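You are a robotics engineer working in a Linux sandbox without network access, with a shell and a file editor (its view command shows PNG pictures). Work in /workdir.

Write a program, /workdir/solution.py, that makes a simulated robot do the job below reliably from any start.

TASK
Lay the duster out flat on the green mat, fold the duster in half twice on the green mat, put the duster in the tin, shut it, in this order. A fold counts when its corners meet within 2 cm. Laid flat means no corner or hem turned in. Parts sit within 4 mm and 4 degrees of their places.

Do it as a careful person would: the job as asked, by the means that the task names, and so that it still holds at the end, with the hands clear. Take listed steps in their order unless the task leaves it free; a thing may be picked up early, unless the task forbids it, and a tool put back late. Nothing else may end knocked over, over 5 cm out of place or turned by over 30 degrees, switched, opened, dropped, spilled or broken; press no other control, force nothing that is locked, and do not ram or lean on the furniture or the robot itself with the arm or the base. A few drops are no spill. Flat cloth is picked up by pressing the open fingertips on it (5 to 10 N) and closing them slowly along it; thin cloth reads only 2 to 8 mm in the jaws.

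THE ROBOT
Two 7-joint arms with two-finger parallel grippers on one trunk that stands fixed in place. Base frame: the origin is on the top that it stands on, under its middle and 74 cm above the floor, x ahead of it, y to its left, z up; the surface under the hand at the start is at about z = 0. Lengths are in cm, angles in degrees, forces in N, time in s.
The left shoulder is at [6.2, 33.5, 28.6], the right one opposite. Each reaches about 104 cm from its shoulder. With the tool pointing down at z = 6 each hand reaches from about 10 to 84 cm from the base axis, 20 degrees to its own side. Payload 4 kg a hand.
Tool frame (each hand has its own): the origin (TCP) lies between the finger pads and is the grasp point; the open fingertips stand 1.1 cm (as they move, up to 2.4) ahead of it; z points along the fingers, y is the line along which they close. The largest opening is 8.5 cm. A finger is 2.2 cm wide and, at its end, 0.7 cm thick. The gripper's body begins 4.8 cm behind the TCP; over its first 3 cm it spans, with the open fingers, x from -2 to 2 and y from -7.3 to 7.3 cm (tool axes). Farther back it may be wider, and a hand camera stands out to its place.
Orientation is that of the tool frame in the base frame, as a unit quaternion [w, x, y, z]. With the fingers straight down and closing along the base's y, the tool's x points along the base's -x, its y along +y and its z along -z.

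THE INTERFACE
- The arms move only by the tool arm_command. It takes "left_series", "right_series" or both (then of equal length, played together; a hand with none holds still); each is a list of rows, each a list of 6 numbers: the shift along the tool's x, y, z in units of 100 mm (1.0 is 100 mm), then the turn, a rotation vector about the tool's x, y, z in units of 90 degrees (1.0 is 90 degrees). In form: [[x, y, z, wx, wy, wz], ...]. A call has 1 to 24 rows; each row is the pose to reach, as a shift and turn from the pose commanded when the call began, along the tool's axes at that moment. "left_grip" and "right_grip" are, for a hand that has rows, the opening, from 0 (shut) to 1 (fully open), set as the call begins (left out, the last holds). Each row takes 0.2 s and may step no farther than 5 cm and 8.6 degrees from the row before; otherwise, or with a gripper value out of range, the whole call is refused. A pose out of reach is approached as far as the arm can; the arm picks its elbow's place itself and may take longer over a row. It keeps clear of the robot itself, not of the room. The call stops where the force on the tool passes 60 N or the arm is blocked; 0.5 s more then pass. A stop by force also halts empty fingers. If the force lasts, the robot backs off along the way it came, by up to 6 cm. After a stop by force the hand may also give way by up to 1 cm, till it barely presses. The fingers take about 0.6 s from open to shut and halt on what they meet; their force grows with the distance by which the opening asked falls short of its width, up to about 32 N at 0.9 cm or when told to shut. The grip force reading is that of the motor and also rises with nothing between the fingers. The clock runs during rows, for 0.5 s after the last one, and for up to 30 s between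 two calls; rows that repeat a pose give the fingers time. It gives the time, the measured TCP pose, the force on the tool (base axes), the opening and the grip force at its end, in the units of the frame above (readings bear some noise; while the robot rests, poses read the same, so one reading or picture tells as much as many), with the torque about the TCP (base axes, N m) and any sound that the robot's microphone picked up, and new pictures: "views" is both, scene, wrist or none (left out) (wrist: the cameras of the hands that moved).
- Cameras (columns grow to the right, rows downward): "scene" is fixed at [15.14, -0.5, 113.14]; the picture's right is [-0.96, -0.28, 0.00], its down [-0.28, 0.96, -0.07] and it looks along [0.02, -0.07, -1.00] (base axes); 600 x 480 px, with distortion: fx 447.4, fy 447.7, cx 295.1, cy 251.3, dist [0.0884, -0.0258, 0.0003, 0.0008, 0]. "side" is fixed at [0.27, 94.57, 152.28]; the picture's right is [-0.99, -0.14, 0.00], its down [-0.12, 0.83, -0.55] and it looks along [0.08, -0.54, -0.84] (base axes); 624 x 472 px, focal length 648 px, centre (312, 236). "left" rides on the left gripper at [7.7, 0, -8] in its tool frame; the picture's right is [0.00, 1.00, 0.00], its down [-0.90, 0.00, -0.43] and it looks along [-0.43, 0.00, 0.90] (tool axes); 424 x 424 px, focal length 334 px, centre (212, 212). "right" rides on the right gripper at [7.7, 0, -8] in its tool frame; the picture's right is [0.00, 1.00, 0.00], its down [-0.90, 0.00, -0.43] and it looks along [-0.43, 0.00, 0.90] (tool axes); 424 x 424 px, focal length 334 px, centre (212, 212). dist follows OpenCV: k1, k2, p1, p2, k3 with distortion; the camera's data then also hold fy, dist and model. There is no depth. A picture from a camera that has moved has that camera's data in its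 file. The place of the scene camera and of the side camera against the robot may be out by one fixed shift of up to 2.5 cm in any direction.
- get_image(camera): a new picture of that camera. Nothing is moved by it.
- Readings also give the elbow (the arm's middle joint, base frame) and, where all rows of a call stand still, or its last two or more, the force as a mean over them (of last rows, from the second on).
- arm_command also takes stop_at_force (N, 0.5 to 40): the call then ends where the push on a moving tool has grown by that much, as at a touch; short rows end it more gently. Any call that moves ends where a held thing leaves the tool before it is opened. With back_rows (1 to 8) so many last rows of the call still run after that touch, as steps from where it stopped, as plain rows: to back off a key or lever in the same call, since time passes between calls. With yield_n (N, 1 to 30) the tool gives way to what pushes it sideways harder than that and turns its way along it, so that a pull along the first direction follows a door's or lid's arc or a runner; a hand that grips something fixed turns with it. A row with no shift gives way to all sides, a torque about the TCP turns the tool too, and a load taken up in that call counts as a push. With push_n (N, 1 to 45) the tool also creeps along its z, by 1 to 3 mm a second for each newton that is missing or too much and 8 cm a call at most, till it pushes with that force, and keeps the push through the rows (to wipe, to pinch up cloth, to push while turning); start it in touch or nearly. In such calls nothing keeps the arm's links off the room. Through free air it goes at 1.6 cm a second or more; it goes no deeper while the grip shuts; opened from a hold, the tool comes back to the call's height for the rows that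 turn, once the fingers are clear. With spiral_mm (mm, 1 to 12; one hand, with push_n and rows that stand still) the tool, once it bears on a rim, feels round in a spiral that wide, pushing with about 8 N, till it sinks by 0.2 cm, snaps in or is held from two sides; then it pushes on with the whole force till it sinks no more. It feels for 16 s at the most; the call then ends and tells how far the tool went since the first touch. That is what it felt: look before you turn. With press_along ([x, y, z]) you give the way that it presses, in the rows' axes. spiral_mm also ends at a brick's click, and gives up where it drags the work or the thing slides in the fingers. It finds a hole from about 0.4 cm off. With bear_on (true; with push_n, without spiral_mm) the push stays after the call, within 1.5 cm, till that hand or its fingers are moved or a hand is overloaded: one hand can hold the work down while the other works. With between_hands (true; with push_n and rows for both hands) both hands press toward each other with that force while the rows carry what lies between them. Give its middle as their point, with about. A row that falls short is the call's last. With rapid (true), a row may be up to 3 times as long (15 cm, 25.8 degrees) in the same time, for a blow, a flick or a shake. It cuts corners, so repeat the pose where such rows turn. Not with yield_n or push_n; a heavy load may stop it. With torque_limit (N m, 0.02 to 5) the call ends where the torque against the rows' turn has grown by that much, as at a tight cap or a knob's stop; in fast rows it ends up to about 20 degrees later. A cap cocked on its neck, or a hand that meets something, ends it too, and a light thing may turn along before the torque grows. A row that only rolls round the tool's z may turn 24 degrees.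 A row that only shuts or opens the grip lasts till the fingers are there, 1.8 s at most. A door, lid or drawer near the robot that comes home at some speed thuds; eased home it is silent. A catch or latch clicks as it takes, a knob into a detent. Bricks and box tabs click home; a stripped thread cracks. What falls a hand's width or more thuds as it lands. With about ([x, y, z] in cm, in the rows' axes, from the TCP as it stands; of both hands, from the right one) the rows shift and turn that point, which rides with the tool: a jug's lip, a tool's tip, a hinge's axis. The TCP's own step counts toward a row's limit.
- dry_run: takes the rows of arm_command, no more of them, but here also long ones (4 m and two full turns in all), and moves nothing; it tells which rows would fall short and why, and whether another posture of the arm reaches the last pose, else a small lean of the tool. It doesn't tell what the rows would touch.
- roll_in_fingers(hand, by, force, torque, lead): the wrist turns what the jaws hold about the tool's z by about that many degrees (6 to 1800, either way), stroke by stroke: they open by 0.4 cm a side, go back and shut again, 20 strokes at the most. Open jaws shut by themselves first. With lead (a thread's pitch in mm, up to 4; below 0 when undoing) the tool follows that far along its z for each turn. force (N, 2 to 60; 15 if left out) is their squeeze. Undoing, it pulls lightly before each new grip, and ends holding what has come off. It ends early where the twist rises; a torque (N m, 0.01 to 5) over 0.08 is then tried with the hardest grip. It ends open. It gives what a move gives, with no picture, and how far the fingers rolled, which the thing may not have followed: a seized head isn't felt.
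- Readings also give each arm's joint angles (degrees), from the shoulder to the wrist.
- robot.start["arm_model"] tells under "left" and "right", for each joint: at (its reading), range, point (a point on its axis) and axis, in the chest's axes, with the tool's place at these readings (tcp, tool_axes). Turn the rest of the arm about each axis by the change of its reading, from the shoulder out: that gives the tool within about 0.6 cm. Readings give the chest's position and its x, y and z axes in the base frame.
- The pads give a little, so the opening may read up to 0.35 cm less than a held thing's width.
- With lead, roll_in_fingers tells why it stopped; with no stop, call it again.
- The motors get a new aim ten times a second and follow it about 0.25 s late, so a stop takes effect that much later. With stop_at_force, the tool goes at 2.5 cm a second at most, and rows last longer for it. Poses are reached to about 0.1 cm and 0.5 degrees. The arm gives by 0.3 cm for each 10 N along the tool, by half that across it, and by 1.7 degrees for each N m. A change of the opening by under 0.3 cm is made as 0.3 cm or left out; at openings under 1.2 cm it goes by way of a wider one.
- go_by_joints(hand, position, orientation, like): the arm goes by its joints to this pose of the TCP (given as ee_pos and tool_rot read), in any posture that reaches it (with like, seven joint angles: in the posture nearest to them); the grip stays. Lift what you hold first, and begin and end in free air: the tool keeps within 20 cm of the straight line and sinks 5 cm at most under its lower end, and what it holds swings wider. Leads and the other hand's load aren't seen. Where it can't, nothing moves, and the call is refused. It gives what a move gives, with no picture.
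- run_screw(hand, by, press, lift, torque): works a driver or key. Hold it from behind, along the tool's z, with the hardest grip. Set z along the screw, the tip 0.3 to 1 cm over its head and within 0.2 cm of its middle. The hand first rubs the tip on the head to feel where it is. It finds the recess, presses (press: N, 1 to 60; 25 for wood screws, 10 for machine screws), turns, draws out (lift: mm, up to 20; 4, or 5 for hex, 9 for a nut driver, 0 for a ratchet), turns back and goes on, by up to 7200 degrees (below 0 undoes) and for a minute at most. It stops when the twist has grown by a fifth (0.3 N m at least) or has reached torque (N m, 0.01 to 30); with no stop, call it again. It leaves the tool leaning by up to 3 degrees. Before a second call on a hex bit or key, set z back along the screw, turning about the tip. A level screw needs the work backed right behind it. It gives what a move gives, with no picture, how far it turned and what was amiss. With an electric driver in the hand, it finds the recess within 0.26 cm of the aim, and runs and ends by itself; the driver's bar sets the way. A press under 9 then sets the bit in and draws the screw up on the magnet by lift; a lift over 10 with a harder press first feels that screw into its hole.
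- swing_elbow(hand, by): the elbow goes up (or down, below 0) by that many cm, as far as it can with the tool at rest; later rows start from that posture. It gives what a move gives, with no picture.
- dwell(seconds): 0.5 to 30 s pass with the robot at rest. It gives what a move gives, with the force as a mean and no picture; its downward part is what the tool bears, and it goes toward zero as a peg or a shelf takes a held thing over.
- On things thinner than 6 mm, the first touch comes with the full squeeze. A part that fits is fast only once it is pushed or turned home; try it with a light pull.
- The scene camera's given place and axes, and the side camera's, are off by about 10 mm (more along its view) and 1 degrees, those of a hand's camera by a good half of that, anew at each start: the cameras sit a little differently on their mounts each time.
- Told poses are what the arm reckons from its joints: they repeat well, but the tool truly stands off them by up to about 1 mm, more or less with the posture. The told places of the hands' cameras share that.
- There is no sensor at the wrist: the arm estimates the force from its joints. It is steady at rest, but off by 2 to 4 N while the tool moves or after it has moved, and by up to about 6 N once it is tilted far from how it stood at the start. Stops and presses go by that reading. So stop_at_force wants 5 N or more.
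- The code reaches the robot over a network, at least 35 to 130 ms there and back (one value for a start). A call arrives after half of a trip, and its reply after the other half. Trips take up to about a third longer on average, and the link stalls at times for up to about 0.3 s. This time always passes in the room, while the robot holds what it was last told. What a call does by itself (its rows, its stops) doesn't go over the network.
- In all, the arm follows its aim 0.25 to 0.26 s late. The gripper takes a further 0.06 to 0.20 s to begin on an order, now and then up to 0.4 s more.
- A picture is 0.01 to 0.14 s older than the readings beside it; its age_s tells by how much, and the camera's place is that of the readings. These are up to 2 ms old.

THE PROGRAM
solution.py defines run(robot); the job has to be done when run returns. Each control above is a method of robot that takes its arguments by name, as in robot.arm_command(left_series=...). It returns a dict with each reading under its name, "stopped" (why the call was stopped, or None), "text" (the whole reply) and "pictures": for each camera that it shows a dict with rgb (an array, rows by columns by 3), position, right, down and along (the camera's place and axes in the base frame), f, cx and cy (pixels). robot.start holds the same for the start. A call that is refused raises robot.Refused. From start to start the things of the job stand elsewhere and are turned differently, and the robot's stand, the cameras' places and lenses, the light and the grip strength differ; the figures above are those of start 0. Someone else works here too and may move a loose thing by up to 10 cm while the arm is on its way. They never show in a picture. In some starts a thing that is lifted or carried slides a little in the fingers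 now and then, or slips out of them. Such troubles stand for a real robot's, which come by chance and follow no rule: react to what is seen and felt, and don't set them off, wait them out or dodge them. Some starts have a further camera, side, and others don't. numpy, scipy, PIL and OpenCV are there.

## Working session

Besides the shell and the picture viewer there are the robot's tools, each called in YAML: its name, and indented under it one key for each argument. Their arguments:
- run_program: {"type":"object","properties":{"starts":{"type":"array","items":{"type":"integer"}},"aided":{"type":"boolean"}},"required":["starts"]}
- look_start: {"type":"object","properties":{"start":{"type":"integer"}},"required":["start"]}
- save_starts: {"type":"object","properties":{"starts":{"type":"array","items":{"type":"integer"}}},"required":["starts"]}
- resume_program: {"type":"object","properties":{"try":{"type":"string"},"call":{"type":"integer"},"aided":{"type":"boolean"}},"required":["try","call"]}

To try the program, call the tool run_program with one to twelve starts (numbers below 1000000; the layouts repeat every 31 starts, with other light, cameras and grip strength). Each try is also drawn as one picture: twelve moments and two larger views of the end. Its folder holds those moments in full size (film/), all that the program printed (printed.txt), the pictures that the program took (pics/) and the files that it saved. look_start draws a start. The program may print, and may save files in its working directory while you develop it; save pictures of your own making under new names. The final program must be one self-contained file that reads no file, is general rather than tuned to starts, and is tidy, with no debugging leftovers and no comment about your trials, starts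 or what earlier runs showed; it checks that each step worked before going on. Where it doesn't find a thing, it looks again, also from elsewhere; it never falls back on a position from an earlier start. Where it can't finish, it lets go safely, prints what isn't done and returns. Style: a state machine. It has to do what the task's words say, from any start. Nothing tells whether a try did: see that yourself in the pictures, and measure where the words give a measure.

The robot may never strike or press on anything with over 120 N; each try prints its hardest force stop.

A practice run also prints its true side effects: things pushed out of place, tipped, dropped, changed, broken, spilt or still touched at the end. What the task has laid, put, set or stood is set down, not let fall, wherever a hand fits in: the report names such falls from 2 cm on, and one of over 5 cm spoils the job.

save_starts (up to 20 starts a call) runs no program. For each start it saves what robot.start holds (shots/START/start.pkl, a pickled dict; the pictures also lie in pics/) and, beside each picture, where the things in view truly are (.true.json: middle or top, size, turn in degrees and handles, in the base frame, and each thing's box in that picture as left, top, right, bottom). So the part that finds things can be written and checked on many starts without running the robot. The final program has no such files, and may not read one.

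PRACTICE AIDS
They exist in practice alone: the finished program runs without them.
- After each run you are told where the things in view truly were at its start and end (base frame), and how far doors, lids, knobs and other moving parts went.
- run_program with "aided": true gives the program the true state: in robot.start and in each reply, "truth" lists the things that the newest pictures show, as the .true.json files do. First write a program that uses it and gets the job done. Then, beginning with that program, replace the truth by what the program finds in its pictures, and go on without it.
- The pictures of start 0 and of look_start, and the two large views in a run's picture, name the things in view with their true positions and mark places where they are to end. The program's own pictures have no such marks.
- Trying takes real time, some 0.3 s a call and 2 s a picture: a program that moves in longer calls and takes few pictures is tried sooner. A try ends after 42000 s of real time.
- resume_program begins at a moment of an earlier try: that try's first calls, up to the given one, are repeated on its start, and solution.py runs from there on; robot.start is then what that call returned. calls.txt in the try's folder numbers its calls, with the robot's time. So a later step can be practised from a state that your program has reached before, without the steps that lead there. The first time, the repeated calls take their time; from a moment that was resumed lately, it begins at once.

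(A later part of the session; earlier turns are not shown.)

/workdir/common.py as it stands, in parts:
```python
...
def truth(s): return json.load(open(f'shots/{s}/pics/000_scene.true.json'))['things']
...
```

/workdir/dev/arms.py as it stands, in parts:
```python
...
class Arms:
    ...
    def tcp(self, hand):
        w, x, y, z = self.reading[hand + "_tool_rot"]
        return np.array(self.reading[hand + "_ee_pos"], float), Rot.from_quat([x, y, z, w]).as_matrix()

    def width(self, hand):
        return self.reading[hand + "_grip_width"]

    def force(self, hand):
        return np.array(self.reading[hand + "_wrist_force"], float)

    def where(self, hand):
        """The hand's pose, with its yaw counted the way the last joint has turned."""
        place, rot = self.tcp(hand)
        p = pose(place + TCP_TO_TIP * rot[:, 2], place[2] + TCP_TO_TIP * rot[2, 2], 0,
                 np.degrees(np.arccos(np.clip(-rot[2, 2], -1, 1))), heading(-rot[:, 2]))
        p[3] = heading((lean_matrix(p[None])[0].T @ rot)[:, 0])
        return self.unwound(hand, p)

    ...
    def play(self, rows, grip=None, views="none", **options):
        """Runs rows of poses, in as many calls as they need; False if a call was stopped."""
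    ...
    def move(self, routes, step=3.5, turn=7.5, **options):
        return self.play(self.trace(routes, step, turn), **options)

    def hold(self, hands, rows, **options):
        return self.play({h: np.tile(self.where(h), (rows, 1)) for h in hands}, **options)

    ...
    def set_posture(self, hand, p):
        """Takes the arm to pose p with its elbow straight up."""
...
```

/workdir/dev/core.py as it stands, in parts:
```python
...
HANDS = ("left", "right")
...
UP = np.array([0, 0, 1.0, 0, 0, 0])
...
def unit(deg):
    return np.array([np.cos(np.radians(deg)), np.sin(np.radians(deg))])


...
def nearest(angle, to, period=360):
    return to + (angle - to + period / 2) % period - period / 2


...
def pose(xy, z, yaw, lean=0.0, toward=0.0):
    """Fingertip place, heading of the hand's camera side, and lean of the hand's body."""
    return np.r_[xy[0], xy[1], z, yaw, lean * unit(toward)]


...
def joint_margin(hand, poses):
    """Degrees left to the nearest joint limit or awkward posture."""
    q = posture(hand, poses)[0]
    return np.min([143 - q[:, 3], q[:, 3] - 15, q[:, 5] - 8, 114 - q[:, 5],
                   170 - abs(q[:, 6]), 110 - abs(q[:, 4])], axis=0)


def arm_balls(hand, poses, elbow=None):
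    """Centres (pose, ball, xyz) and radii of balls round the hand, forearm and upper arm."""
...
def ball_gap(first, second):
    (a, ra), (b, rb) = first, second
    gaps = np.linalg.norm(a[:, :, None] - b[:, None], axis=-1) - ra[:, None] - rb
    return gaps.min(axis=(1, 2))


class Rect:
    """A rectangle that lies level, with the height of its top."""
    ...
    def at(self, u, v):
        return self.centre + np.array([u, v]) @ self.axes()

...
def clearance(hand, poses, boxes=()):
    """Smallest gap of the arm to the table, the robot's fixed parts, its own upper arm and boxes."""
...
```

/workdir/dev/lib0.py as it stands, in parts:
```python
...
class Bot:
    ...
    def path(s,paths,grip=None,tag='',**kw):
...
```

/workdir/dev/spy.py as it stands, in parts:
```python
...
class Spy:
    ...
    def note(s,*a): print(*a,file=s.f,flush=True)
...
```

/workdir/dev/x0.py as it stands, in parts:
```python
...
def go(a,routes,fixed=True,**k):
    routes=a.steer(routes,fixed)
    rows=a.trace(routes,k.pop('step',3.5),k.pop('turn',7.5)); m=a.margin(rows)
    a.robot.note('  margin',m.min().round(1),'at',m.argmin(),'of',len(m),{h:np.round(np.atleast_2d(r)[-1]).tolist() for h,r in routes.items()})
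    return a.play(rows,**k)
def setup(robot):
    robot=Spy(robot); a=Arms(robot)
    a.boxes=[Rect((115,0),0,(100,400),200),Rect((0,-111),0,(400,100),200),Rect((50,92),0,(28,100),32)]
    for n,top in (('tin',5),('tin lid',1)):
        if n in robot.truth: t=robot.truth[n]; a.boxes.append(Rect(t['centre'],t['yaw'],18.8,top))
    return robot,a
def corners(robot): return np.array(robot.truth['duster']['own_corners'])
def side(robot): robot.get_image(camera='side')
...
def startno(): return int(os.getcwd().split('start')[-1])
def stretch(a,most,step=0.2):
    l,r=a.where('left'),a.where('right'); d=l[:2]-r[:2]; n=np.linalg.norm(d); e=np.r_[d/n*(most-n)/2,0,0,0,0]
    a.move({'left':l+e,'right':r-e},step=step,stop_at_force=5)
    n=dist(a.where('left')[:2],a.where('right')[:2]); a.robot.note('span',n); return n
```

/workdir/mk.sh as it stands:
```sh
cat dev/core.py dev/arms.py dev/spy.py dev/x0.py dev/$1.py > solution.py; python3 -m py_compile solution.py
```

```bash
cd /workdir; cat dev/arms.py; cat dev/spy.py; cat dev/x0.py
```

```text
# ---------------------------------------------------------------- arms

class Trouble(Exception):
    """A step did not go as planned."""


class Arms:
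    """Moves both hands through poses given in the base frame."""

    def __init__(self, robot):
        self.robot, self.reading = robot, robot.start
        self.boxes = []

    def tcp(self, hand):
        w, x, y, z = self.reading[hand + "_tool_rot"]
        return np.array(self.reading[hand + "_ee_pos"], float), Rot.from_quat([x, y, z, w]).as_matrix()

    def width(self, hand):
        return self.reading[hand + "_grip_width"]

    def force(self, hand):
        return np.array(self.reading[hand + "_wrist_force"], float)

    def where(self, hand):
        """The hand's pose, with its yaw counted the way the last joint has turned."""
        place, rot = self.tcp(hand)
        p = pose(place + TCP_TO_TIP * rot[:, 2], place[2] + TCP_TO_TIP * rot[2, 2], 0,
                 np.degrees(np.arccos(np.clip(-rot[2, 2], -1, 1))), heading(-rot[:, 2]))
        p[3] = heading((lean_matrix(p[None])[0].T @ rot)[:, 0])
        return self.unwound(hand, p)

    @staticmethod
    def unwound(hand, p):
        q, p = posture(hand, p)[0][0], np.array(p, float)
        p[3] = nearest(p[3], -q[0] - q[6])
        return p

    def balls(self, hand):
        return arm_balls(hand, self.where(hand), self.reading[hand + "_elbow"])

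    def trace(self, routes, step=3.5, turn=7.5):
        """Evenly spaced poses from where the hands are through their waypoints."""
        ways = {h: [self.where(h)] + [self.unwound(h, p) for p in np.atleast_2d(r)] for h, r in routes.items()}
        legs = max(map(len, ways.values()))
        ways = np.array([w + w[-1:] * (legs - len(w)) for w in ways.values()])
        rows = []
        for a, b in zip(ways.swapaxes(0, 1)[:-1], ways.swapaxes(0, 1)[1:]):
            spin = np.linalg.norm((b - a)[:, 3:], axis=1).max()
            shift = np.linalg.norm((b - a)[:, :3], axis=1).max() + TCP_TO_TIP * np.radians(spin) / 2
            n = int(np.ceil(max(shift / step, spin / turn, 1)))
            rows += [a + (b - a) * k / n for k in range(1, n + 1)]
        return dict(zip(routes, np.array(rows).swapaxes(0, 1)))

    def series(self, hand, poses):
        place, rot = self.tcp(hand)
        places, rots = frames(poses)
        turns = Rot.from_matrix(rot.T @ rots).as_rotvec(degrees=True)
        return np.c_[(places - place) @ rot / 10, turns / 90].tolist()

    def play(self, rows, grip=None, views="none", **options):
        """Runs rows of poses, in as many calls as they need; False if a call was stopped."""
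        count = len(next(iter(rows.values())))
        for part in np.array_split(np.arange(count), -(-count // 24)):
            call = {h + "_series": self.series(h, r[part]) for h, r in rows.items()}
            call.update({h + "_grip": opening / FULL_OPENING for h, opening in (grip or {}).items()})
            self.reading = self.robot.arm_command(views=views if part[-1] == count - 1 else "none", **call, **options)
            if self.reading["stopped"] or "out of reach" in self.reading["text"]:
                return False
        return True

    def move(self, routes, step=3.5, turn=7.5, **options):
        return self.play(self.trace(routes, step, turn), **options)

    def hold(self, hands, rows, **options):
        return self.play({h: np.tile(self.where(h), (rows, 1)) for h in hands}, **options)

    def margin(self, rows):
        """Smallest gap (cm) along rows of poses; near joint limits count as small gaps."""
        balls = {h: arm_balls(h, rows[h]) if h in rows else self.balls(h) for h in HANDS}
        gaps = [ball_gap(balls["left"], balls["right"])]
        for hand, poses in rows.items():
            gaps += [clearance(hand, poses, self.boxes), 1 + joint_margin(hand, poses) / 3]
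        return np.min(gaps, axis=0)

    def steer(self, routes, fixed_end=True):
        """Waypoints along the routes, with the hands leaned and turned where they lack room."""
        rows = {h: np.vstack([self.where(h), r]) for h, r in self.trace(routes, 4.0, 25).items()}
        for hand in rows:
            other = arm_balls(OTHER[hand], rows[OTHER[hand]]) if OTHER[hand] in rows else self.balls(OTHER[hand])
            if room_for(hand, rows[hand], self.boxes, other).min() < SAFE_GAP - 0.5:
                rows[hand] = swerve(hand, rows[hand], self.boxes, other, fixed_end)
        return {h: r[1:] for h, r in rows.items()}

    def set_posture(self, hand, p):
        """Takes the arm to pose p with its elbow straight up."""
        place, rot = frames(p)
        angles = posture(hand, p)[0][0] * ([-1, 1, -1, 1, -1, 1, -1] if hand == "right" else np.ones(7))
        x, y, z, w = Rot.from_matrix(rot[0]).as_quat()
        self.reading = self.robot.go_by_joints(hand=hand, position=place[0].tolist(),
                                               orientation=[float(w), float(x), float(y), float(z)],
                                               like=angles.tolist())

    def pinch(self, hand, p, opening=3.4, push=7.0, views="none"):
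        """Presses the open fingertips on cloth at pose p and closes them along it."""
        p = p + UP * 1.1 * np.sin(np.radians(np.linalg.norm(p[4:])))
        self.move({hand: p + UP * 1.0}, step=2.0, grip={hand: opening}, views=views)
        rot = self.tcp(hand)[1]
        bias = self.force(hand)[2]
        self.move({hand: p - UP * 0.5}, step=0.4, stop_at_force=5)
        press = dict(push_n=float(np.clip(push + bias, 3, 14)), press_along=(-rot[2]).tolist())
        self.hold([hand], 3, **press)
        self.hold([hand], 6, grip={hand: 0}, views=views, **press)
        return self.width(hand) > 0.08


import pickle as _pk, time as _tm
class Spy:
    def __init__(s,r):
        s._r=r; s.start=r.start; s.Refused=r.Refused; s.n=0; s.t0=_tm.time(); s.f=open('log.txt','w'); s.truth={}; s._keep(r.start)
    def note(s,*a): print(*a,file=s.f,flush=True)
    def _keep(s,r):
        for t in r.get('truth',[]) or []: s.truth[t['name']]=t
        if r.get('pictures'):
            d=dict(r); d['pictures']={c:dict(p,rgb=cv2.imencode('.png',p['rgb'])[1]) for c,p in r['pictures'].items()}
            _pk.dump(d,open(f'r{s.n:03d}.pkl','wb'))
            for t in r.get('truth',[]) or []:
                if t['name']=='duster': s.note('    T',t['own_corners'],'top',t['top_z'],'open',t['lies_open'],{k:v for k,v in t.items() if k not in('name','own_corners','top_z','lies_open','corners','box','centre')} or '')
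    def __getattr__(s,name):
        def f(**k):
            s.n+=1
            try: r=getattr(s._r,name)(**k)
            except s.Refused as e: s.note(s.n,name,'REFUSED',e); raise
            o={a:b for a,b in k.items() if not a.endswith('series') and a not in('press_along','orientation','like') and b!='none'}
            s.note(s.n,name[:4],f"t={r.get('time')} real={_tm.time()-s.t0:.0f}",o,(r.get('stopped') or '')[:110], r['text'][:300] if name=='dry_run' else [l for l in r['text'].split('\n') if 'reach' in l] or '')
            for h in HANDS:
                if (h+'_series' in k or k.get('hand')==h) and h+'_ee_pos' in r:
                    s.note('   ',h[0],r[h+'_ee_pos'],'F',r[h+'_wrist_force'],'w',r[h+'_grip_width'],r[h+'_finger_force'],'q',[round(x) for x in r[h+'_joint angles']],'e',[round(x) for x in r[h+'_elbow']])
            s._keep(r)
            return r
        return f

def best(a,h,xy,z=0,pref=None,other=None):
    C=np.array([pose(xy,z,y,l,y) for y in range(0,360,10) for l in (0,10,20,30,38,-10,-20,-30,-40,-50)])
    m=np.minimum(clearance(h,C,a.boxes),1+joint_margin(h,C)/3)
    if other is not None: m=np.minimum(m,ball_gap(arm_balls(h,C),arm_balls(OTHER[h],other)))
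    sc=np.minimum(m,2.5)-np.linalg.norm(C[:,4:],axis=1)/30
    if pref is not None: sc-=abs(nearest(C[:,3],pref)-pref)/100
    return C[np.argmax(sc)]
def go(a,routes,fixed=True,**k):
    routes=a.steer(routes,fixed)
    rows=a.trace(routes,k.pop('step',3.5),k.pop('turn',7.5)); m=a.margin(rows)
    a.robot.note('  margin',m.min().round(1),'at',m.argmin(),'of',len(m),{h:np.round(np.atleast_2d(r)[-1]).tolist() for h,r in routes.items()})
    return a.play(rows,**k)
def setup(robot):
    robot=Spy(robot); a=Arms(robot)
    a.boxes=[Rect((115,0),0,(100,400),200),Rect((0,-111),0,(400,100),200),Rect((50,92),0,(28,100),32)]
    for n,top in (('tin',5),('tin lid',1)):
        if n in robot.truth: t=robot.truth[n]; a.boxes.append(Rect(t['centre'],t['yaw'],18.8,top))
    return robot,a
def corners(robot): return np.array(robot.truth['duster']['own_corners'])
def side(robot): robot.get_image(camera='side')
import os
def startno(): return int(os.getcwd().split('start')[-1])
def stretch(a,most,step=0.2):
    l,r=a.where('left'),a.where('right'); d=l[:2]-r[:2]; n=np.linalg.norm(d); e=np.r_[d/n*(most-n)/2,0,0,0,0]
    a.move({'left':l+e,'right':r-e},step=step,stop_at_force=5)
    n=dist(a.where('left')[:2],a.where('right')[:2]); a.robot.note('span',n); return n
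```

```bash
cd /workdir; cat dev/e1.py; cat dev/e2.py; cat v.py lg.py ld.py common.py mon.py
```

```text
def run(robot):
    robot,a=setup(robot); k=startno()//31
    straddle=k%2==0; flip=k>=2
    c=corners(robot)
    a.set_posture('right',pose([40,-30],28,90))
    g={};op=2.4 if straddle else 2.6
    for h,i,b in (('right',2,76),('left',3,-107)):
        xy=c[i,:2]+(1.7 if straddle else 0.7)*unit(b)
        if h=='right': g[h]=pose(xy,0,70,32,70) if straddle else pose(xy,0,0,36,0)
        else: g[h]=pose(xy,0,b+180,10,b+180) if straddle else pose(xy,0,b+90,10,b+90)
    for h in ('left','right') if not straddle else ('right','left'):
        go(a,{h:[g[h]+UP*20,g[h]+UP*5]},grip={h:op})
        robot.note('held',a.pinch(h,g[h],op,views='wrist'))
        if h=='right' and straddle: go(a,{h:pose(g[h][:2]+[4,1],4,70,34,20)})
    T=Rect((16.2,15.6),25,25)
    yl=g['left'][3]+(25+(135 if not flip else 225)+107)*0+(-60); yr=g['right'][3]-60
    go(a,{'left':[a.where('left')+UP*8+[3,0,0,0,0,0],pose([30,8],31,yl)],'right':[a.where('right')+UP*8+[4,2,0,0,0,0],pose([12,0],31,yr)]},views='wrist')
    n=stretch(a,25); a.hold(HANDS,2,views='wrist')
    w={h:a.where(h) for h in HANDS}
    a.play({h:np.array([w[h]+UP*z for z in (10,10,-2,-2,10,10,-2,-2,0,0,0,0)]) for h in HANDS},rapid=True,views='wrist')
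    sg=1 if flip else -1; n-=0.3
    P=lambda v,z:{'left':pose(T.at(n/2,sg*v),z,yl),'right':pose(T.at(-n/2,sg*v),z,yr)}
    W=lambda L:{h:[P(*w)[h] for w in L] for h in HANDS}
    go(a,W([(-13,28)]),False,step=2.5); a.hold(HANDS,3,views='wrist')
    go(a,W([(-13,25),(-7,21.5),(0,14),(8,5),(11.2,1.0)]),False,step=2,views='wrist')
    a.hold(HANDS,2,grip={'left':3,'right':3},views='wrist')
    go(a,{h:a.where(h)+UP*12+[1,-1,0,0,0,0] for h in HANDS},False)
    go(a,{'left':pose([45,25],30,0),'right':pose([24,17],32,20,-12,20)},views='both',grip={'right':8.5})
def run(robot):
    robot,a=setup(robot)
    FLIP=True
    T=Rect((16.2,15.6),25,25)
    sg=1 if FLIP else -1
    yl,yr=a.where('left')[3],a.where('right')[3]
    turn=25-heading(a.where('left')[:2]-a.where('right')[:2])
    P=lambda v,z:{'left':pose(T.at(10.3,sg*v),z,yl+turn),'right':pose(T.at(-10.3,sg*v),z,yr+turn)}
    W=lambda L:{h:[P(*w)[h] for w in L] for h in HANDS}
    go(a,W([(-6,30),(-12,27)]),False,step=2.5); a.hold(HANDS,3,views='wrist')
    go(a,W([(-12,23),(-7,20.5),(0,13.5),(8,5),(10.5,1.2)]),False,step=2,views='both')
    a.hold(HANDS,2,grip={'left':3,'right':3},views='wrist')
    go(a,{h:a.where(h)+UP*12+[2,-3,0,0,0,0] for h in HANDS},False)
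    go(a,{'left':pose([45,20],30,0),'right':pose([22,8],34,45)},views='both')
    side(robot)
# v.py cols H run:n:cam ...   (cam: l r s d)
import sys;from ld import *
cols,H=int(sys.argv[1]),int(sys.argv[2]);ims=[];C=dict(l='left',r='right',s='scene',d='side')
run=None
for a in sys.argv[3:]:
    if '_' in a: run=a;continue
    n=int(a.rstrip('lrsd'))
    for c in a.lstrip('0123456789'):
        im=ld(run,n)['pictures'][C[c]]['rgb'][:,:,::-1]
        im=cv2.resize(im,(int(im.shape[1]*H/im.shape[0]),H),interpolation=cv2.INTER_AREA if H<im.shape[0] else cv2.INTER_CUBIC)
        cv2.putText(im,f'{run[:3]}.{run[9:]} {n}{c}',(3,14),0,.5,(0,0,255),1);ims.append(im)
rows=[np.hstack(ims[i:i+cols]) for i in range(0,len(ims),cols)]
W=max(r.shape[1] for r in rows)
cv2.imwrite('/workdir/m.png',np.vstack([np.pad(r,((0,0),(0,W-r.shape[1]),(0,0))) for r in rows]))
# compact log: lg.py run from to
import sys,re
L=open(f'/workdir/runs/{sys.argv[1]}/log.txt').read().split('\n');a,b=int(sys.argv[2]),int(sys.argv[3]);n=0;out=''
for l in L:
    m=re.match(r'(\d+) \w+ t=(\S+) real=\d+ (\{.*?\})(.*)',l)
    if m:
        n=int(m[1])
        if a<=n<=b:
            o=re.sub(r"'views': '\w+',? ?|'position.*\]|[{}']",'',m[3]);o=re.sub(r'(\.\d\d)\d+',r'\1',o)
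            out+=f"\n{n} t{m[2]} {o} "+('STOP' if 'stopped in' in m[4] and 'force on the tool ch' in m[4] else m[4].strip()[:150])
    elif a<=n<=b:
        if re.match(r'    [lr] ',l): out+=' |'+re.sub(r',| q .*','',l.strip()) if len(sys.argv)<5 else ' |'+l.strip().replace(',','')
        elif l.startswith('  margin'): out+=' M'+l.split()[1]
        elif l.startswith('    T'): out+='\n   '+l.strip().replace(',','')
        else: out+=' # '+l
print(out)
import pickle,cv2,glob,numpy as np
def ld(run,n):
    d=pickle.load(open(f'/workdir/runs/{run}/r{n:03d}.pkl','rb'))
    for p in d['pictures'].values(): p['rgb']=cv2.imdecode(p['rgb'],1)
    return d
import pickle, json, numpy as np, cv2, sys
def load(s): return pickle.load(open(f'shots/{s}/start.pkl','rb'))
def truth(s): return json.load(open(f'shots/{s}/pics/000_scene.true.json'))['things']
def proj(p,P):
    P=np.asarray(P,float)-p['position']
    x=P@p['right'];y=P@p['down'];z=P@p['along']
    x=x/z;y=y/z
    if 'dist' in p:
        k1,k2,p1,p2,k3=p['dist'];r=x*x+y*y;g=1+k1*r+k2*r*r+k3*r**3
        x,y=x*g+2*p1*x*y+p2*(r+2*x*x),y*g+p1*(r+2*y*y)+2*p2*x*y
    return np.stack([x*p['f']+p['cx'],y*p.get('fy',p['f'])+p['cy']],-1)
def ortho(p,x0,x1,y0,y1,res,z=0):
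    xs=np.arange(x1,x0,-res);ys=np.arange(y1,y0,-res)
    X,Y=np.meshgrid(xs,ys,indexing='ij')
    uv=proj(p,np.stack([X,Y,np.full_like(X,z)],-1)).astype(np.float32)
    return cv2.remap(p['rgb'],uv[...,0],uv[...,1],cv2.INTER_CUBIC)
import sys,cv2,numpy as np,glob,os
# usage: mon.py cols height files...
cols=int(sys.argv[1]);H=int(sys.argv[2]);fs=sys.argv[3:]
ims=[]
for f in fs:
    im=cv2.imread(f);im=cv2.resize(im,(int(im.shape[1]*H/im.shape[0]),H),interpolation=cv2.INTER_AREA if H<im.shape[0] else cv2.INTER_CUBIC)
    cv2.putText(im,os.path.basename(f)[:-4],(3,14),0,.5,(0,0,255),1);ims.append(im)
rows=[np.hstack(ims[i:i+cols]) for i in range(0,len(ims),cols)]
W=max(r.shape[1] for r in rows)
cv2.imwrite('/workdir/m.png',np.vstack([np.pad(r,((0,0),(0,W-r.shape[1]),(0,0))) for r in rows]))
```

View /workdir/start0/pics/000_scene.png

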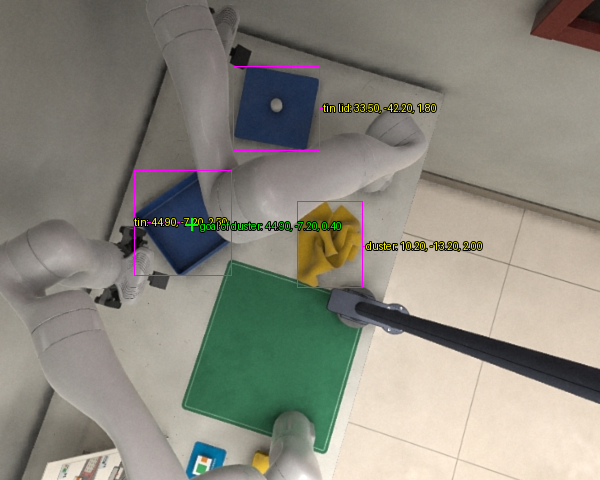

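View /workdir/start0/pics/000_side.png

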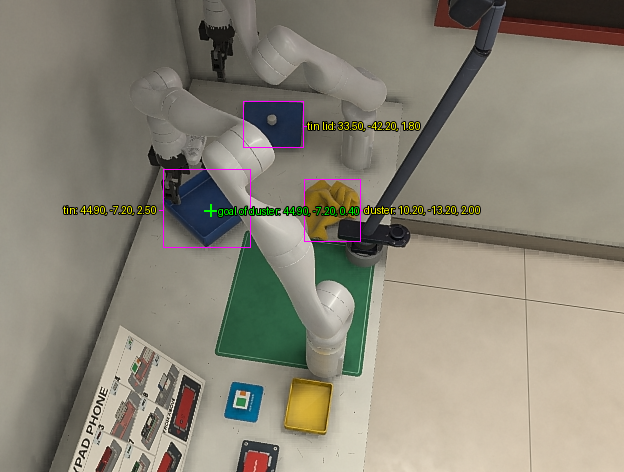

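```bash
cd /workdir; cat shots/0/pics/000_scene.true.json; ls runs/007_start7 runs/007_start7/film; cat runs/007_start7/printed.txt | tail -30; python3 lg.py 006_start7 0 40
```

```text
{"time_s": 0.0, "things": [{"name": "duster", "centre": [10.2, -13.2, 2.0], "corners": [[19.0, -15.4, 0.4], [11.3, -1.5, 0.4], [2.8, -16.3, 0.1], [14.7, -23.5, 0.1]], "top_z": 5.4, "own_corners": [[6.0, -10.5, 0.1], [10.5, -23.5, 0.1], [14.7, -23.5, 0.1], [12.4, -1.9, 0.3]], "lies_open": 0.33, "box": [297, 201, 362, 287]}, {"name": "green mat", "top": [15.0, 17.0, 0.2], "size": [37.6, 36.6], "yaw": -90.0}, {"name": "tin", "top": [44.9, -7.2, 0.4], "size": [17.6, 17.6], "yaw": 54.0}, {"name": "tin", "centre": [44.9, -7.2, 2.5], "size": [18.6, 18.6, 5.0], "yaw": 54.0, "tilt": 0, "foot_top_z": [0.0, 5.0], "box": [134, 170, 231, 275]}, {"name": "tin lid", "centre": [33.5, -42.2, 1.8], "size": [18.8, 18.8, 3.5], "yaw": 7.0, "tilt": 0, "foot_top_z": [0.0, 3.5], "box": [233, 66, 319, 150]}]}runs/007_start7:
calls.txt
film
film.png
log.txt
pics
printed.txt
r000.pkl
r002.pkl
r003.pkl
r004.pkl
r006.pkl
r007.pkl
solution.py

runs/007_start7/film:
00_0s.png
01_8s.png
02_18s.png
03_18s.png
04_26s.png
05_32s.png
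06_35s.png
07_41s.png
08_47s.png
09_47s.png
10_53s.png
11_54s.png

   T [[3.7 -15.0 0.1] [9.0 -26.4 0.1] [13.0 -25.5 0.3] [14.0 -2.2 0.5]] top 5.4 open 0.38
1 t4.9 hand: right,   |r [40.03 -30.0 30.23] F [-0.3 0.1 1.1] w 8.5 0.1 M3.0
2 t8.3 right_grip: 0.39  |r [13.34 -22.17 6.97] F [-2.0 0.5 1.6] w 3.39 0.1
3 t9.2 right_grip: 0.39  |r [13.43 -22.21 3.54] F [0.3 0.7 0.2] w 3.39 0.0
   T [[3.7 -15.0 0.1] [9.0 -26.4 0.1] [13.0 -25.5 0.3] [14.0 -2.2 0.5]] top 5.4 open 0.38
4 t10.7 stop_at_force: 5 STOP |r [13.3 -22.21 2.7] F [-0.5 1.9 1.8] w 3.43 0.2
5 t11.8 push_n: 7.2  |r [13.31 -22.2 2.67] F [-0.6 2.1 6.5] w 3.43 0.3
6 t18.4 right_grip: 0.0, push_n: 7.2  |r [13.3 -22.23 2.78] F [-0.3 2.8 7.2] w 0.23 12.2
   T [[3.7 -15.0 0.1] [8.9 -26.7 0.1] [11.6 -23.7 0.1] [14.1 -2.2 0.5]] top 5.4 open 0.38 # held True M0.5
7 t22.2 left_grip: 0.39  |l [26.29 0.52 25.03] F [-1.6 -1.6 0.7] w 3.39 0.1
8 t26.0 left_grip: 0.39  |l [13.21 -4.75 7.28] F [-1.3 -1.4 1.1] w 3.39 0.1
9 t26.9 left_grip: 0.39  |l [13.1 -4.58 3.33] F [-2.2 -1.8 -0.7] w 3.39 0.1
   T [[3.7 -15.0 0.1] [8.9 -26.7 0.1] [11.6 -23.7 0.1] [14.1 -2.2 0.5]] top 5.4 open 0.38
10 t28.4 stop_at_force: 5 STOP |l [13.23 -4.75 2.48] F [-1.4 -0.4 0.8] w 3.39 0.2
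11 t29.6 push_n: 6.3  |l [13.23 -4.76 2.45] F [-1.8 0.6 7.1] w 3.39 0.8
12 t32.3 left_grip: 0.0, push_n: 6.3  |l [13.27 -4.86 2.54] F [-2.0 -2.7 5.8] w 0.2 41.5
   T [[3.7 -15.0 0.1] [8.8 -26.7 0.1] [11.6 -23.7 0.1] [14.7 -3.8 0.1]] top 5.4 open 0.35 # held True M0.9
13 t35.2   |l [22.07 2.04 34.13] F [-1.4 -5.3 -0.4] w 0.2 42.0 |r [24.97 -18.87 34.38] F [0.8 3.3 -1.6] w 0.23 13.5
   T [[18.6 3.6 10.6] [30.0 -18.4 9.7] [24.3 -19.1 30.9] [22.6 3.5 30.8]] top 33.5 open 0.18 M1.8
14 t37.5   |l [12.69 25.48 32.38] F [0.6 -4.4 0.4] w 0.2 41.8 |r [20.25 5.04 32.21] F [-0.1 4.5 -0.1] w 0.23 12.4
   T [[8.4 27.5 9.0] [23.8 6.6 7.2] [19.7 4.8 28.6] [13.2 27.0 29.1]] top 31.2 open 0.15
15 tNone camera: side 
   T [[8.8 27.7 8.9] [22.0 5.7 7.1] [19.7 4.9 28.6] [13.2 27.1 29.1]] top 31.1 open 0.15 M0.4
16 t39.5   |l [0.66 21.02 29.25] F [0.2 -2.8 0.7] w 0.2 41.3 |r [8.04 0.48 29.22] F [-0.8 2.9 1.1] w 0.23 12.2
17 t40.9   |l [0.61 20.98 29.23] F [-0.9 -3.1 0.3] w 0.2 42.1 |r [8.05 0.46 29.23] F [-0.8 3.0 1.1] w 0.23 12.7 M-3.5
18 t44.7   |l [3.84 22.16 24.44] F [0.4 -3.9 -1.5] w 0.2 41.4 |r [12.69 2.22 23.85] F [-2.3 3.9 -0.6] w 0.23 12.6
   T [[-0.5 23.6 0.8] [10.2 1.9 0.3] [12.1 2.0 20.3] [4.4 23.7 21.2]] top 23.2 open 0.22
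19 t46.1 left_grip: 0.35, right_grip: 0.35  |l [3.85 22.2 24.44] F [-0.8 -0.3 0.2] w 3.0 0.1 |r [12.75 2.08 23.72] F [-1.2 2.8 -1.2] w 3.04 0.1 M-0.6
20 t47.7   |l [3.78 22.18 39.44] F [0.0 -1.8 0.6] w 3.0 0.1 |r [12.7 2.08 38.79] F [0.7 0.8 -0.3] w 3.04 0.0
   T [[0.1 22.8 0.3] [11.5 2.6 0.3] [18.2 9.4 0.7] [4.9 23.8 0.3]] top 4.9 open 0.38
21 tNone camera: side 
   T [[0.1 22.8 0.3] [11.5 2.6 0.3] [18.2 9.4 0.7] [4.9 23.8 0.3]] top 4.9 open 0.38 # 
```

```bash
cd /workdir; python3 lg.py 007_start7 0 40; python3 v.py 3 480 007_start7 2lr 3lr 6lr 6s 7d
```

```text
   T [[18.6 3.6 10.6] [30.0 -18.4 9.7] [24.3 -19.1 30.9] [22.6 3.5 30.8]] top 33.5 open 0.18 M2.7
1 t39.9   |l [30.51 9.12 29.09] F [-2.0 -1.0 0.0] w 0.2 42.2 |r [12.02 0.24 29.11] F [0.1 1.6 1.6] w 0.23 12.5
2 t41.0   |l [30.51 9.16 29.11] F [-2.0 -1.8 -0.4] w 0.2 41.4 |r [12.02 0.28 29.1] F [0.1 1.7 1.6] w 0.23 12.7
   T [[32.0 13.9 5.7] [14.7 -3.8 3.6] [11.5 1.0 25.7] [32.2 9.1 25.8]] top 27.9 open 0.16 M2.1
3 t46.6   |l [22.06 29.46 3.37] F [-1.4 -2.0 1.1] w 0.2 41.9 |r [2.47 20.78 3.61] F [0.7 0.5 2.7] w 0.23 12.5
   T [[30.8 14.6 0.3] [13.3 0.3 1.6] [1.9 21.6 0.3] [22.7 29.2 0.7]] top 3.2 open 0.7
4 t48.3 left_grip: 0.35, right_grip: 0.35  |l [22.04 29.46 3.39] F [-0.8 -1.5 2.0] w 3.0 0.1 |r [2.47 20.8 3.51] F [0.0 0.1 2.2] w 3.04 0.1
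   T [[30.8 14.6 0.3] [13.3 0.3 1.6] [1.6 21.2 0.3] [23.0 30.0 0.3]] top 3.5 open 0.73 M2.0
5 t49.7   |l [24.12 26.51 15.37] F [-0.9 -1.9 -1.9] w 3.0 0.2 |r [4.48 17.85 15.58] F [0.5 2.4 -0.4] w 3.04 0.0 M4.3
6 t53.4   |l [45.14 20.02 32.15] F [-1.8 -1.5 -1.1] w 3.0 0.1 |r [22.01 8.09 36.36] F [0.7 0.0 1.2] w 3.04 0.1
   T [[30.8 14.6 0.3] [13.3 0.3 1.6] [1.6 21.2 0.3] [23.2 30.4 0.5]] top 3.5 open 0.73
7 tNone camera: side 
   T [[30.8 14.6 0.3] [13.3 0.3 1.6] [1.6 21.2 0.3] [23.2 30.4 0.5]] top 3.5 open 0.73 # 
```

View /workdir/m.png

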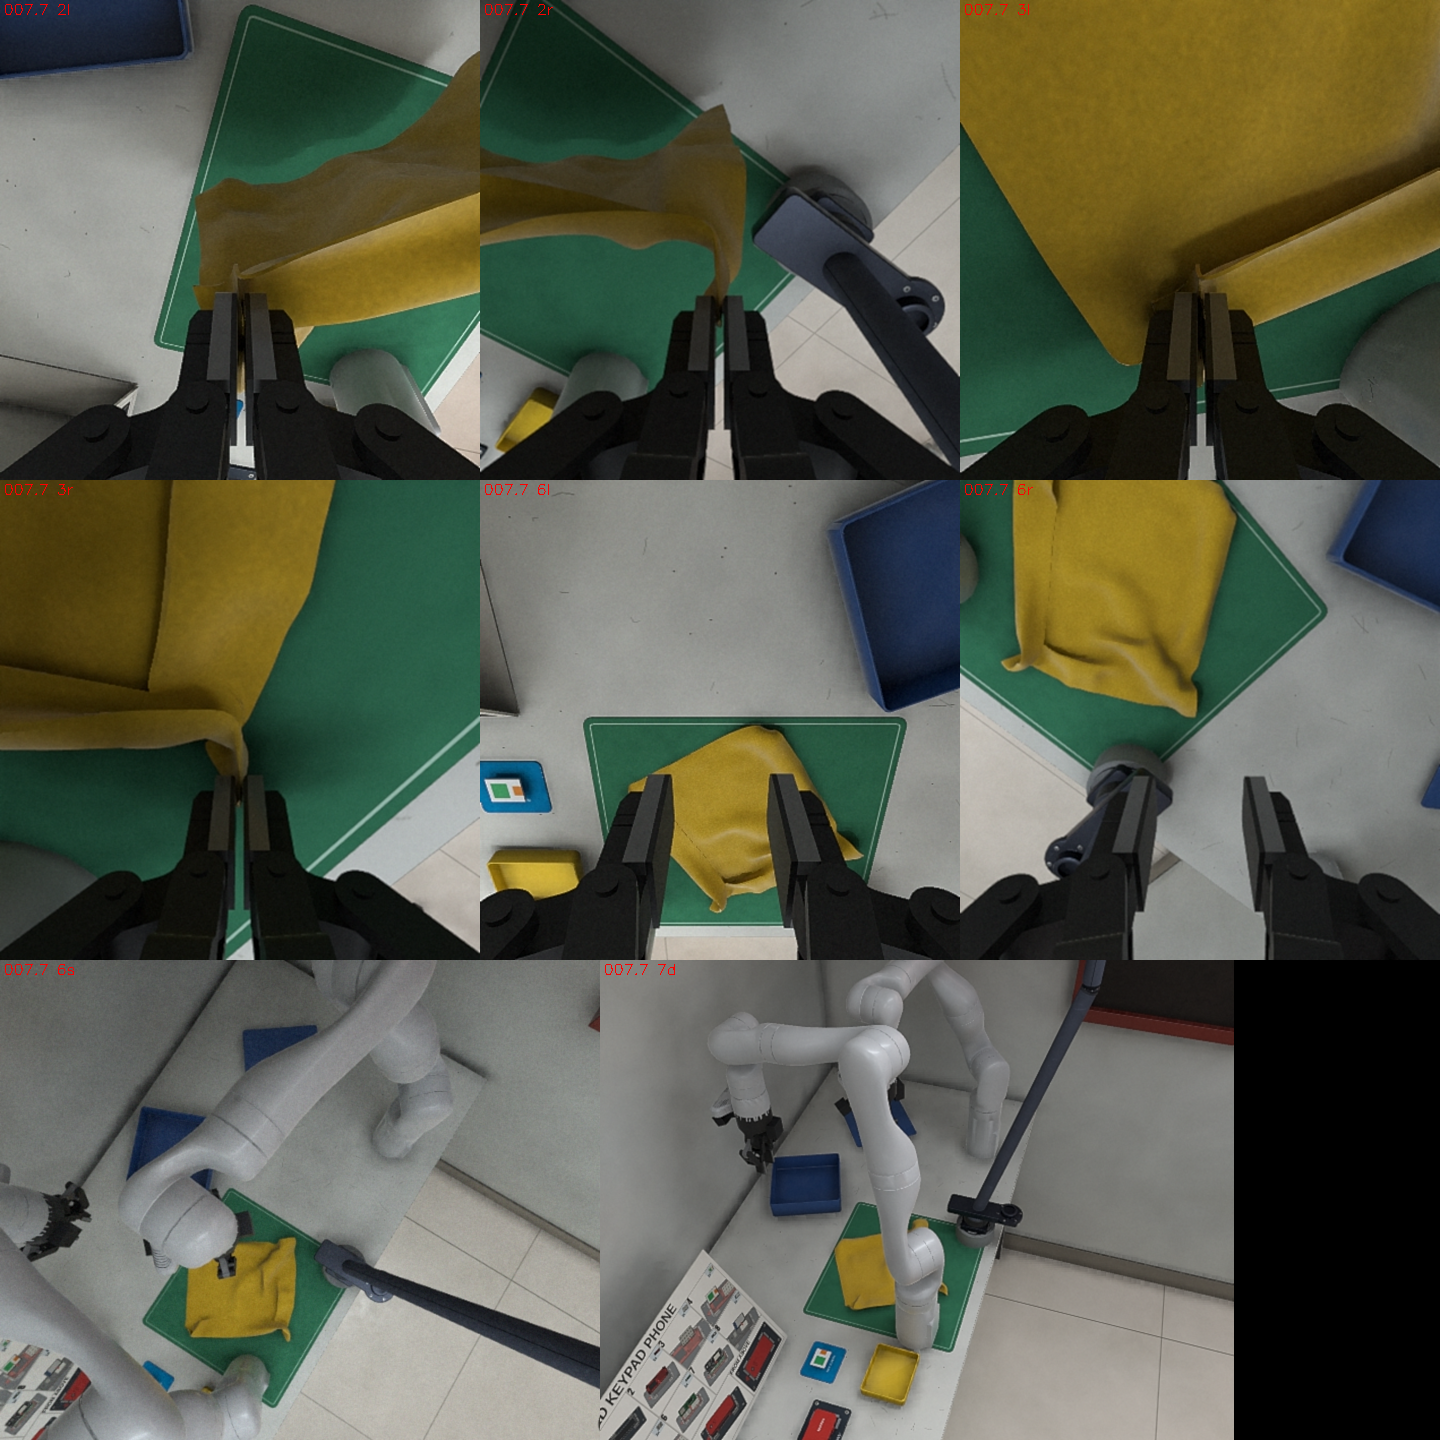

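```bash
cd /workdir; python3 - <<'E'
import re
s=open('dev/arms.py').read()
i=s.index('    def pinch(')
s=s[:i]+'''    def touch(self, targets):
        """Lowers the hands, one after the other, till they meet what lies under them."""
        for hand, p in targets.items():
            self.move({hand: p - UP * 0.6}, step=0.5, stop_at_force=5)

    def press(self, hand, push, rows, **options):
        down = -self.tcp(hand)[1][2]
        self.hold([hand], rows, push_n=float(np.clip(push, 2, 14)), press_along=down.tolist(), **options)

    def pinch(self, hand, p, opening=3.6, push=7.5, views="none"):
        """Presses the open fingertips on cloth at pose p and closes them along it."""
        self.move({hand: p + UP * 1.0}, step=2.0, grip={hand: opening}, views=views)
        push += np.clip(self.force(hand)[2], -1, 4)
        self.touch({hand: p})
        self.press(hand, push, 3)
        self.press(hand, push, 6, grip={hand: 0}, views=views)
        return self.width(hand) > 0.1
'''
open('dev/arms.py','w').write(s)
E
cat >> dev/x0.py <<'E'
def contact(xy,yaw,lean,z=0.2):
    s=np.radians(lean)
    return pose(np.asarray(xy[:2])-1.1*np.sign(lean)*np.cos(s)*unit(yaw)*min(1,abs(lean)/10)*0.8,z+1.1*abs(np.sin(s)),yaw,lean,yaw)
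def options(a,h,xy,b,inside=2.5):
    C=np.array([contact(np.asarray(xy[:2])+(inside+0.5*min(1,abs(l)/10))*unit(b),b+f+d,l) for f in (0,180) for d in (0,-12,12) for l in (0,10,20,30,37,-10,-20,-30,-40)])
    m=np.minimum(clearance(h,C,a.boxes),1+joint_margin(h,C)/3)
    return C,np.minimum(m,2.5)-np.linalg.norm(C[:,4:],axis=1)/30-abs(nearest(C[:,3],b,180)-b)/30
def pair(a,cs,pref=None):
    (L,sl),(R,sr)=[options(a,h,*cs[h]) for h in HANDS]
    i,j=np.divmod(np.arange(len(L)*len(R)),len(R))
    gap=ball_gap(arm_balls('left',L[i]),arm_balls('right',R[j]))
    sc=sl[i]+sr[j]+np.minimum(gap,2.5)
    if pref: sc+=pref(L[i],R[j])
    k=sc.argmax(); a.robot.note('pair',sl[i[k]].round(1),sr[j[k]].round(1),gap[k].round(1),L[i[k]].round(),R[j[k]].round())
    return {'left':L[i[k]],'right':R[j[k]]}
def grab(a,g,order):
    ok=True
    for h in order:
        w=a.where(h); go(a,{h:[np.r_[w[:2],max(w[2],14),w[3:]],g[h]+UP*14,g[h]+UP*4]},grip={h:3.6})
        held=a.pinch(h,g[h],views='wrist'); a.robot.note('held',held); ok&=held
    return ok
def shake(a,n):
    w={h:a.where(h) for h in HANDS}
    a.play({h:np.array([w[h]+UP*z for z in (10,10,-2,-2)*n+(0,0,0,0)]) for h in HANDS},rapid=True,views='wrist')
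def release(a,pressed=True):
    for h in HANDS:
        if pressed:
            b=a.force(h)[2]; p=a.where(h); p[2]=0.2
            a.touch({h:p}); a.press(h,4+np.clip(b,-1,4),5,grip={h:4},views='wrist')
        else: a.hold([h],2,grip={h:4},views='wrist')
    go(a,{h:a.where(h)+UP*12 for h in HANDS},False)
def survey(a):
    go(a,{'left':pose([45,25],30,0),'right':pose([27,13],32,200,10,20)},views='both',grip={'right':8.5}); side(a.robot)
E
cat > dev/e3.py <<'E'
def lay(a,T,sg,yaws,n,path):
    P=lambda v,z:{'left':pose(T.at(n/2,sg*v),z,yaws['left']),'right':pose(T.at(-n/2,sg*v),z,yaws['right'])}
    W=lambda L:{h:[P(*w)[h] for w in L] for h in HANDS}
    go(a,W([(path[0][0],30),path[0]]),False,step=2.5); a.hold(HANDS,3,views='wrist')
    go(a,W(path[1:]),False,step=2,views='wrist')
def hang(a,yaws,n=19):
    T=Rect((22,8),35,25)
    w={h:a.where(h) for h in HANDS}
    go(a,{'left':[w['left']+UP*8,pose(T.at(n/2,0),31,yaws['left'])],'right':[w['right']+UP*8+[2,0,0,0,0,0],pose(T.at(-n/2,0),31,yaws['right'])]},views='wrist')
    n=stretch(a,24); a.hold(HANDS,2,views='wrist'); return n
def run(robot):
    robot,a=setup(robot); k=startno()//31
    c=corners(robot)
    a.set_posture('right',pose([40,-30],28,90))
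    B={'right':76,'left':-107}
    g=pair(a,{'right':(c[2],76),'left':(c[3],-107)})
    if not grab(a,g,('left','right')): return
    T=Rect((16.2,15.6),35 if k==0 else 25,25)
    yaws={'left':g['left'][3]-B['left']+T.yaw+135,'right':g['right'][3]-B['right']+T.yaw+45}
    n=hang(a,yaws)-0.3
    shake(a,2)
    if k==0: lay(a,T,-1,yaws,n,[(-13,25),(-7,21.5),(0,14),(8,5),(10.8,1.5)])
    else: lay(a,T,1,yaws,n,[(-27,26),(-22,21),(-12,18),(-2,12),(7,5),(10.8,1.5)])
    release(a); survey(a)
E
sh mk.sh e3; python3 - <<'E'
import sys; sys.path.insert(0,'/workdir')
from common import *
print([t for t in truth(3) if t['name'] in('duster','tin')])
E
```

```text
[{'name': 'duster', 'centre': [9.8, -16.3, 1.7], 'corners': [[19.9, -18.6, 1.9], [16.1, -3.4, 0.2], [0.8, -13.1, 0.1], [7.4, -27.2, 0.3]], 'top_z': 5.2, 'own_corners': [[6.0, -12.4, 0.1], [7.4, -27.2, 0.3], [13.6, -26.5, 0.1], [16.1, -3.4, 0.2]], 'lies_open': 0.4, 'box': [321, 246, 466, 362]}, {'name': 'tin', 'top': [40.0, -9.5, 0.4], 'size': [17.6, 17.6], 'yaw': 107.0}, {'name': 'tin', 'centre': [40.0, -9.5, 2.5], 'size': [18.6, 18.6, 5.0], 'yaw': 107.0, 'tilt': 0, 'foot_top_z': [0.0, 5.0], 'box': [260, 80, 399, 217]}]
```

run_program:
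  starts: [3,34]
  aided: true

```text
start 3: the program ran to its end; ended at 84 s after 26 calls; force stops 0; side effects: none; picture: runs/009_start3/film.png
truly, at the start (base frame, cm): duster middle [9.8, -16.3, 1.7], its own corners [[6.0, -12.4, 0.1], [7.4, -27.2, 0.3], [13.6, -26.5, 0.1], [16.1, -3.4, 0.2]], 40% lying open; green mat top [15.0, 17.0, 0.2], turned -90.0 degrees; tin top [40.0, -9.5, 0.4], turned 107.0 degrees; tin middle [40.0, -9.5, 2.5], turned 107.0 degrees; tin lid middle [31.8, -34.5, 1.8], turned 77.0 degrees
truly, at the end (base frame, cm): duster middle [18.0, 15.6, 0.8], its own corners [[19.5, 31.9, 0.3], [2.3, 15.6, 0.6], [11.8, -1.0, 0.3], [35.3, 11.3, 1.2]], 77% lying open; green mat top [15.0, 17.0, 0.2], turned -90.0 degrees; tin top [40.0, -9.5, 0.4], turned 107.0 degrees; tin middle [40.0, -9.5, 2.5], turned 107.0 degrees; tin lid middle [31.8, -34.5, 1.8], turned 77.0 degrees; new screen middle [24.0, 46.5, 1.3], turned -90.0 degrees; screen rest middle [23.5, 46.5, 0.6], turned -90.0 degrees

start 34: the program ran to its end; ended at 80 s after 28 calls; force stops 0; side effects: none; picture: runs/009_start34/film.png
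truly, at the start (base frame, cm): duster middle [9.8, -16.3, 1.7], its own corners [[6.0, -12.4, 0.1], [7.4, -27.2, 0.3], [13.6, -26.5, 0.1], [16.1, -3.4, 0.2]], 40% lying open; green mat top [15.0, 17.0, 0.2], turned -90.0 degrees; tin top [40.0, -9.5, 0.4], turned 107.0 degrees; tin middle [40.0, -9.5, 2.5], turned 107.0 degrees; tin lid middle [31.8, -34.5, 1.8], turned 77.0 degrees
truly, at the end (base frame, cm): duster middle [15.7, 17.7, 0.5], its own corners [[33.6, 12.0, 0.3], [8.2, 0.8, 0.3], [0.5, 18.9, 1.2], [24.4, 27.4, 2.1]], 79% lying open; green mat top [15.0, 17.0, 0.2], turned -90.0 degrees; tin top [40.0, -9.5, 0.4], turned 107.0 degrees; tin middle [40.0, -9.5, 2.5], turned 107.0 degrees; tin lid middle [31.8, -34.5, 1.8], turned 77.0 degrees; new screen middle [24.0, 46.5, 1.3], turned -90.0 degrees; screen rest middle [23.5, 46.5, 0.6], turned -90.0 degrees
```

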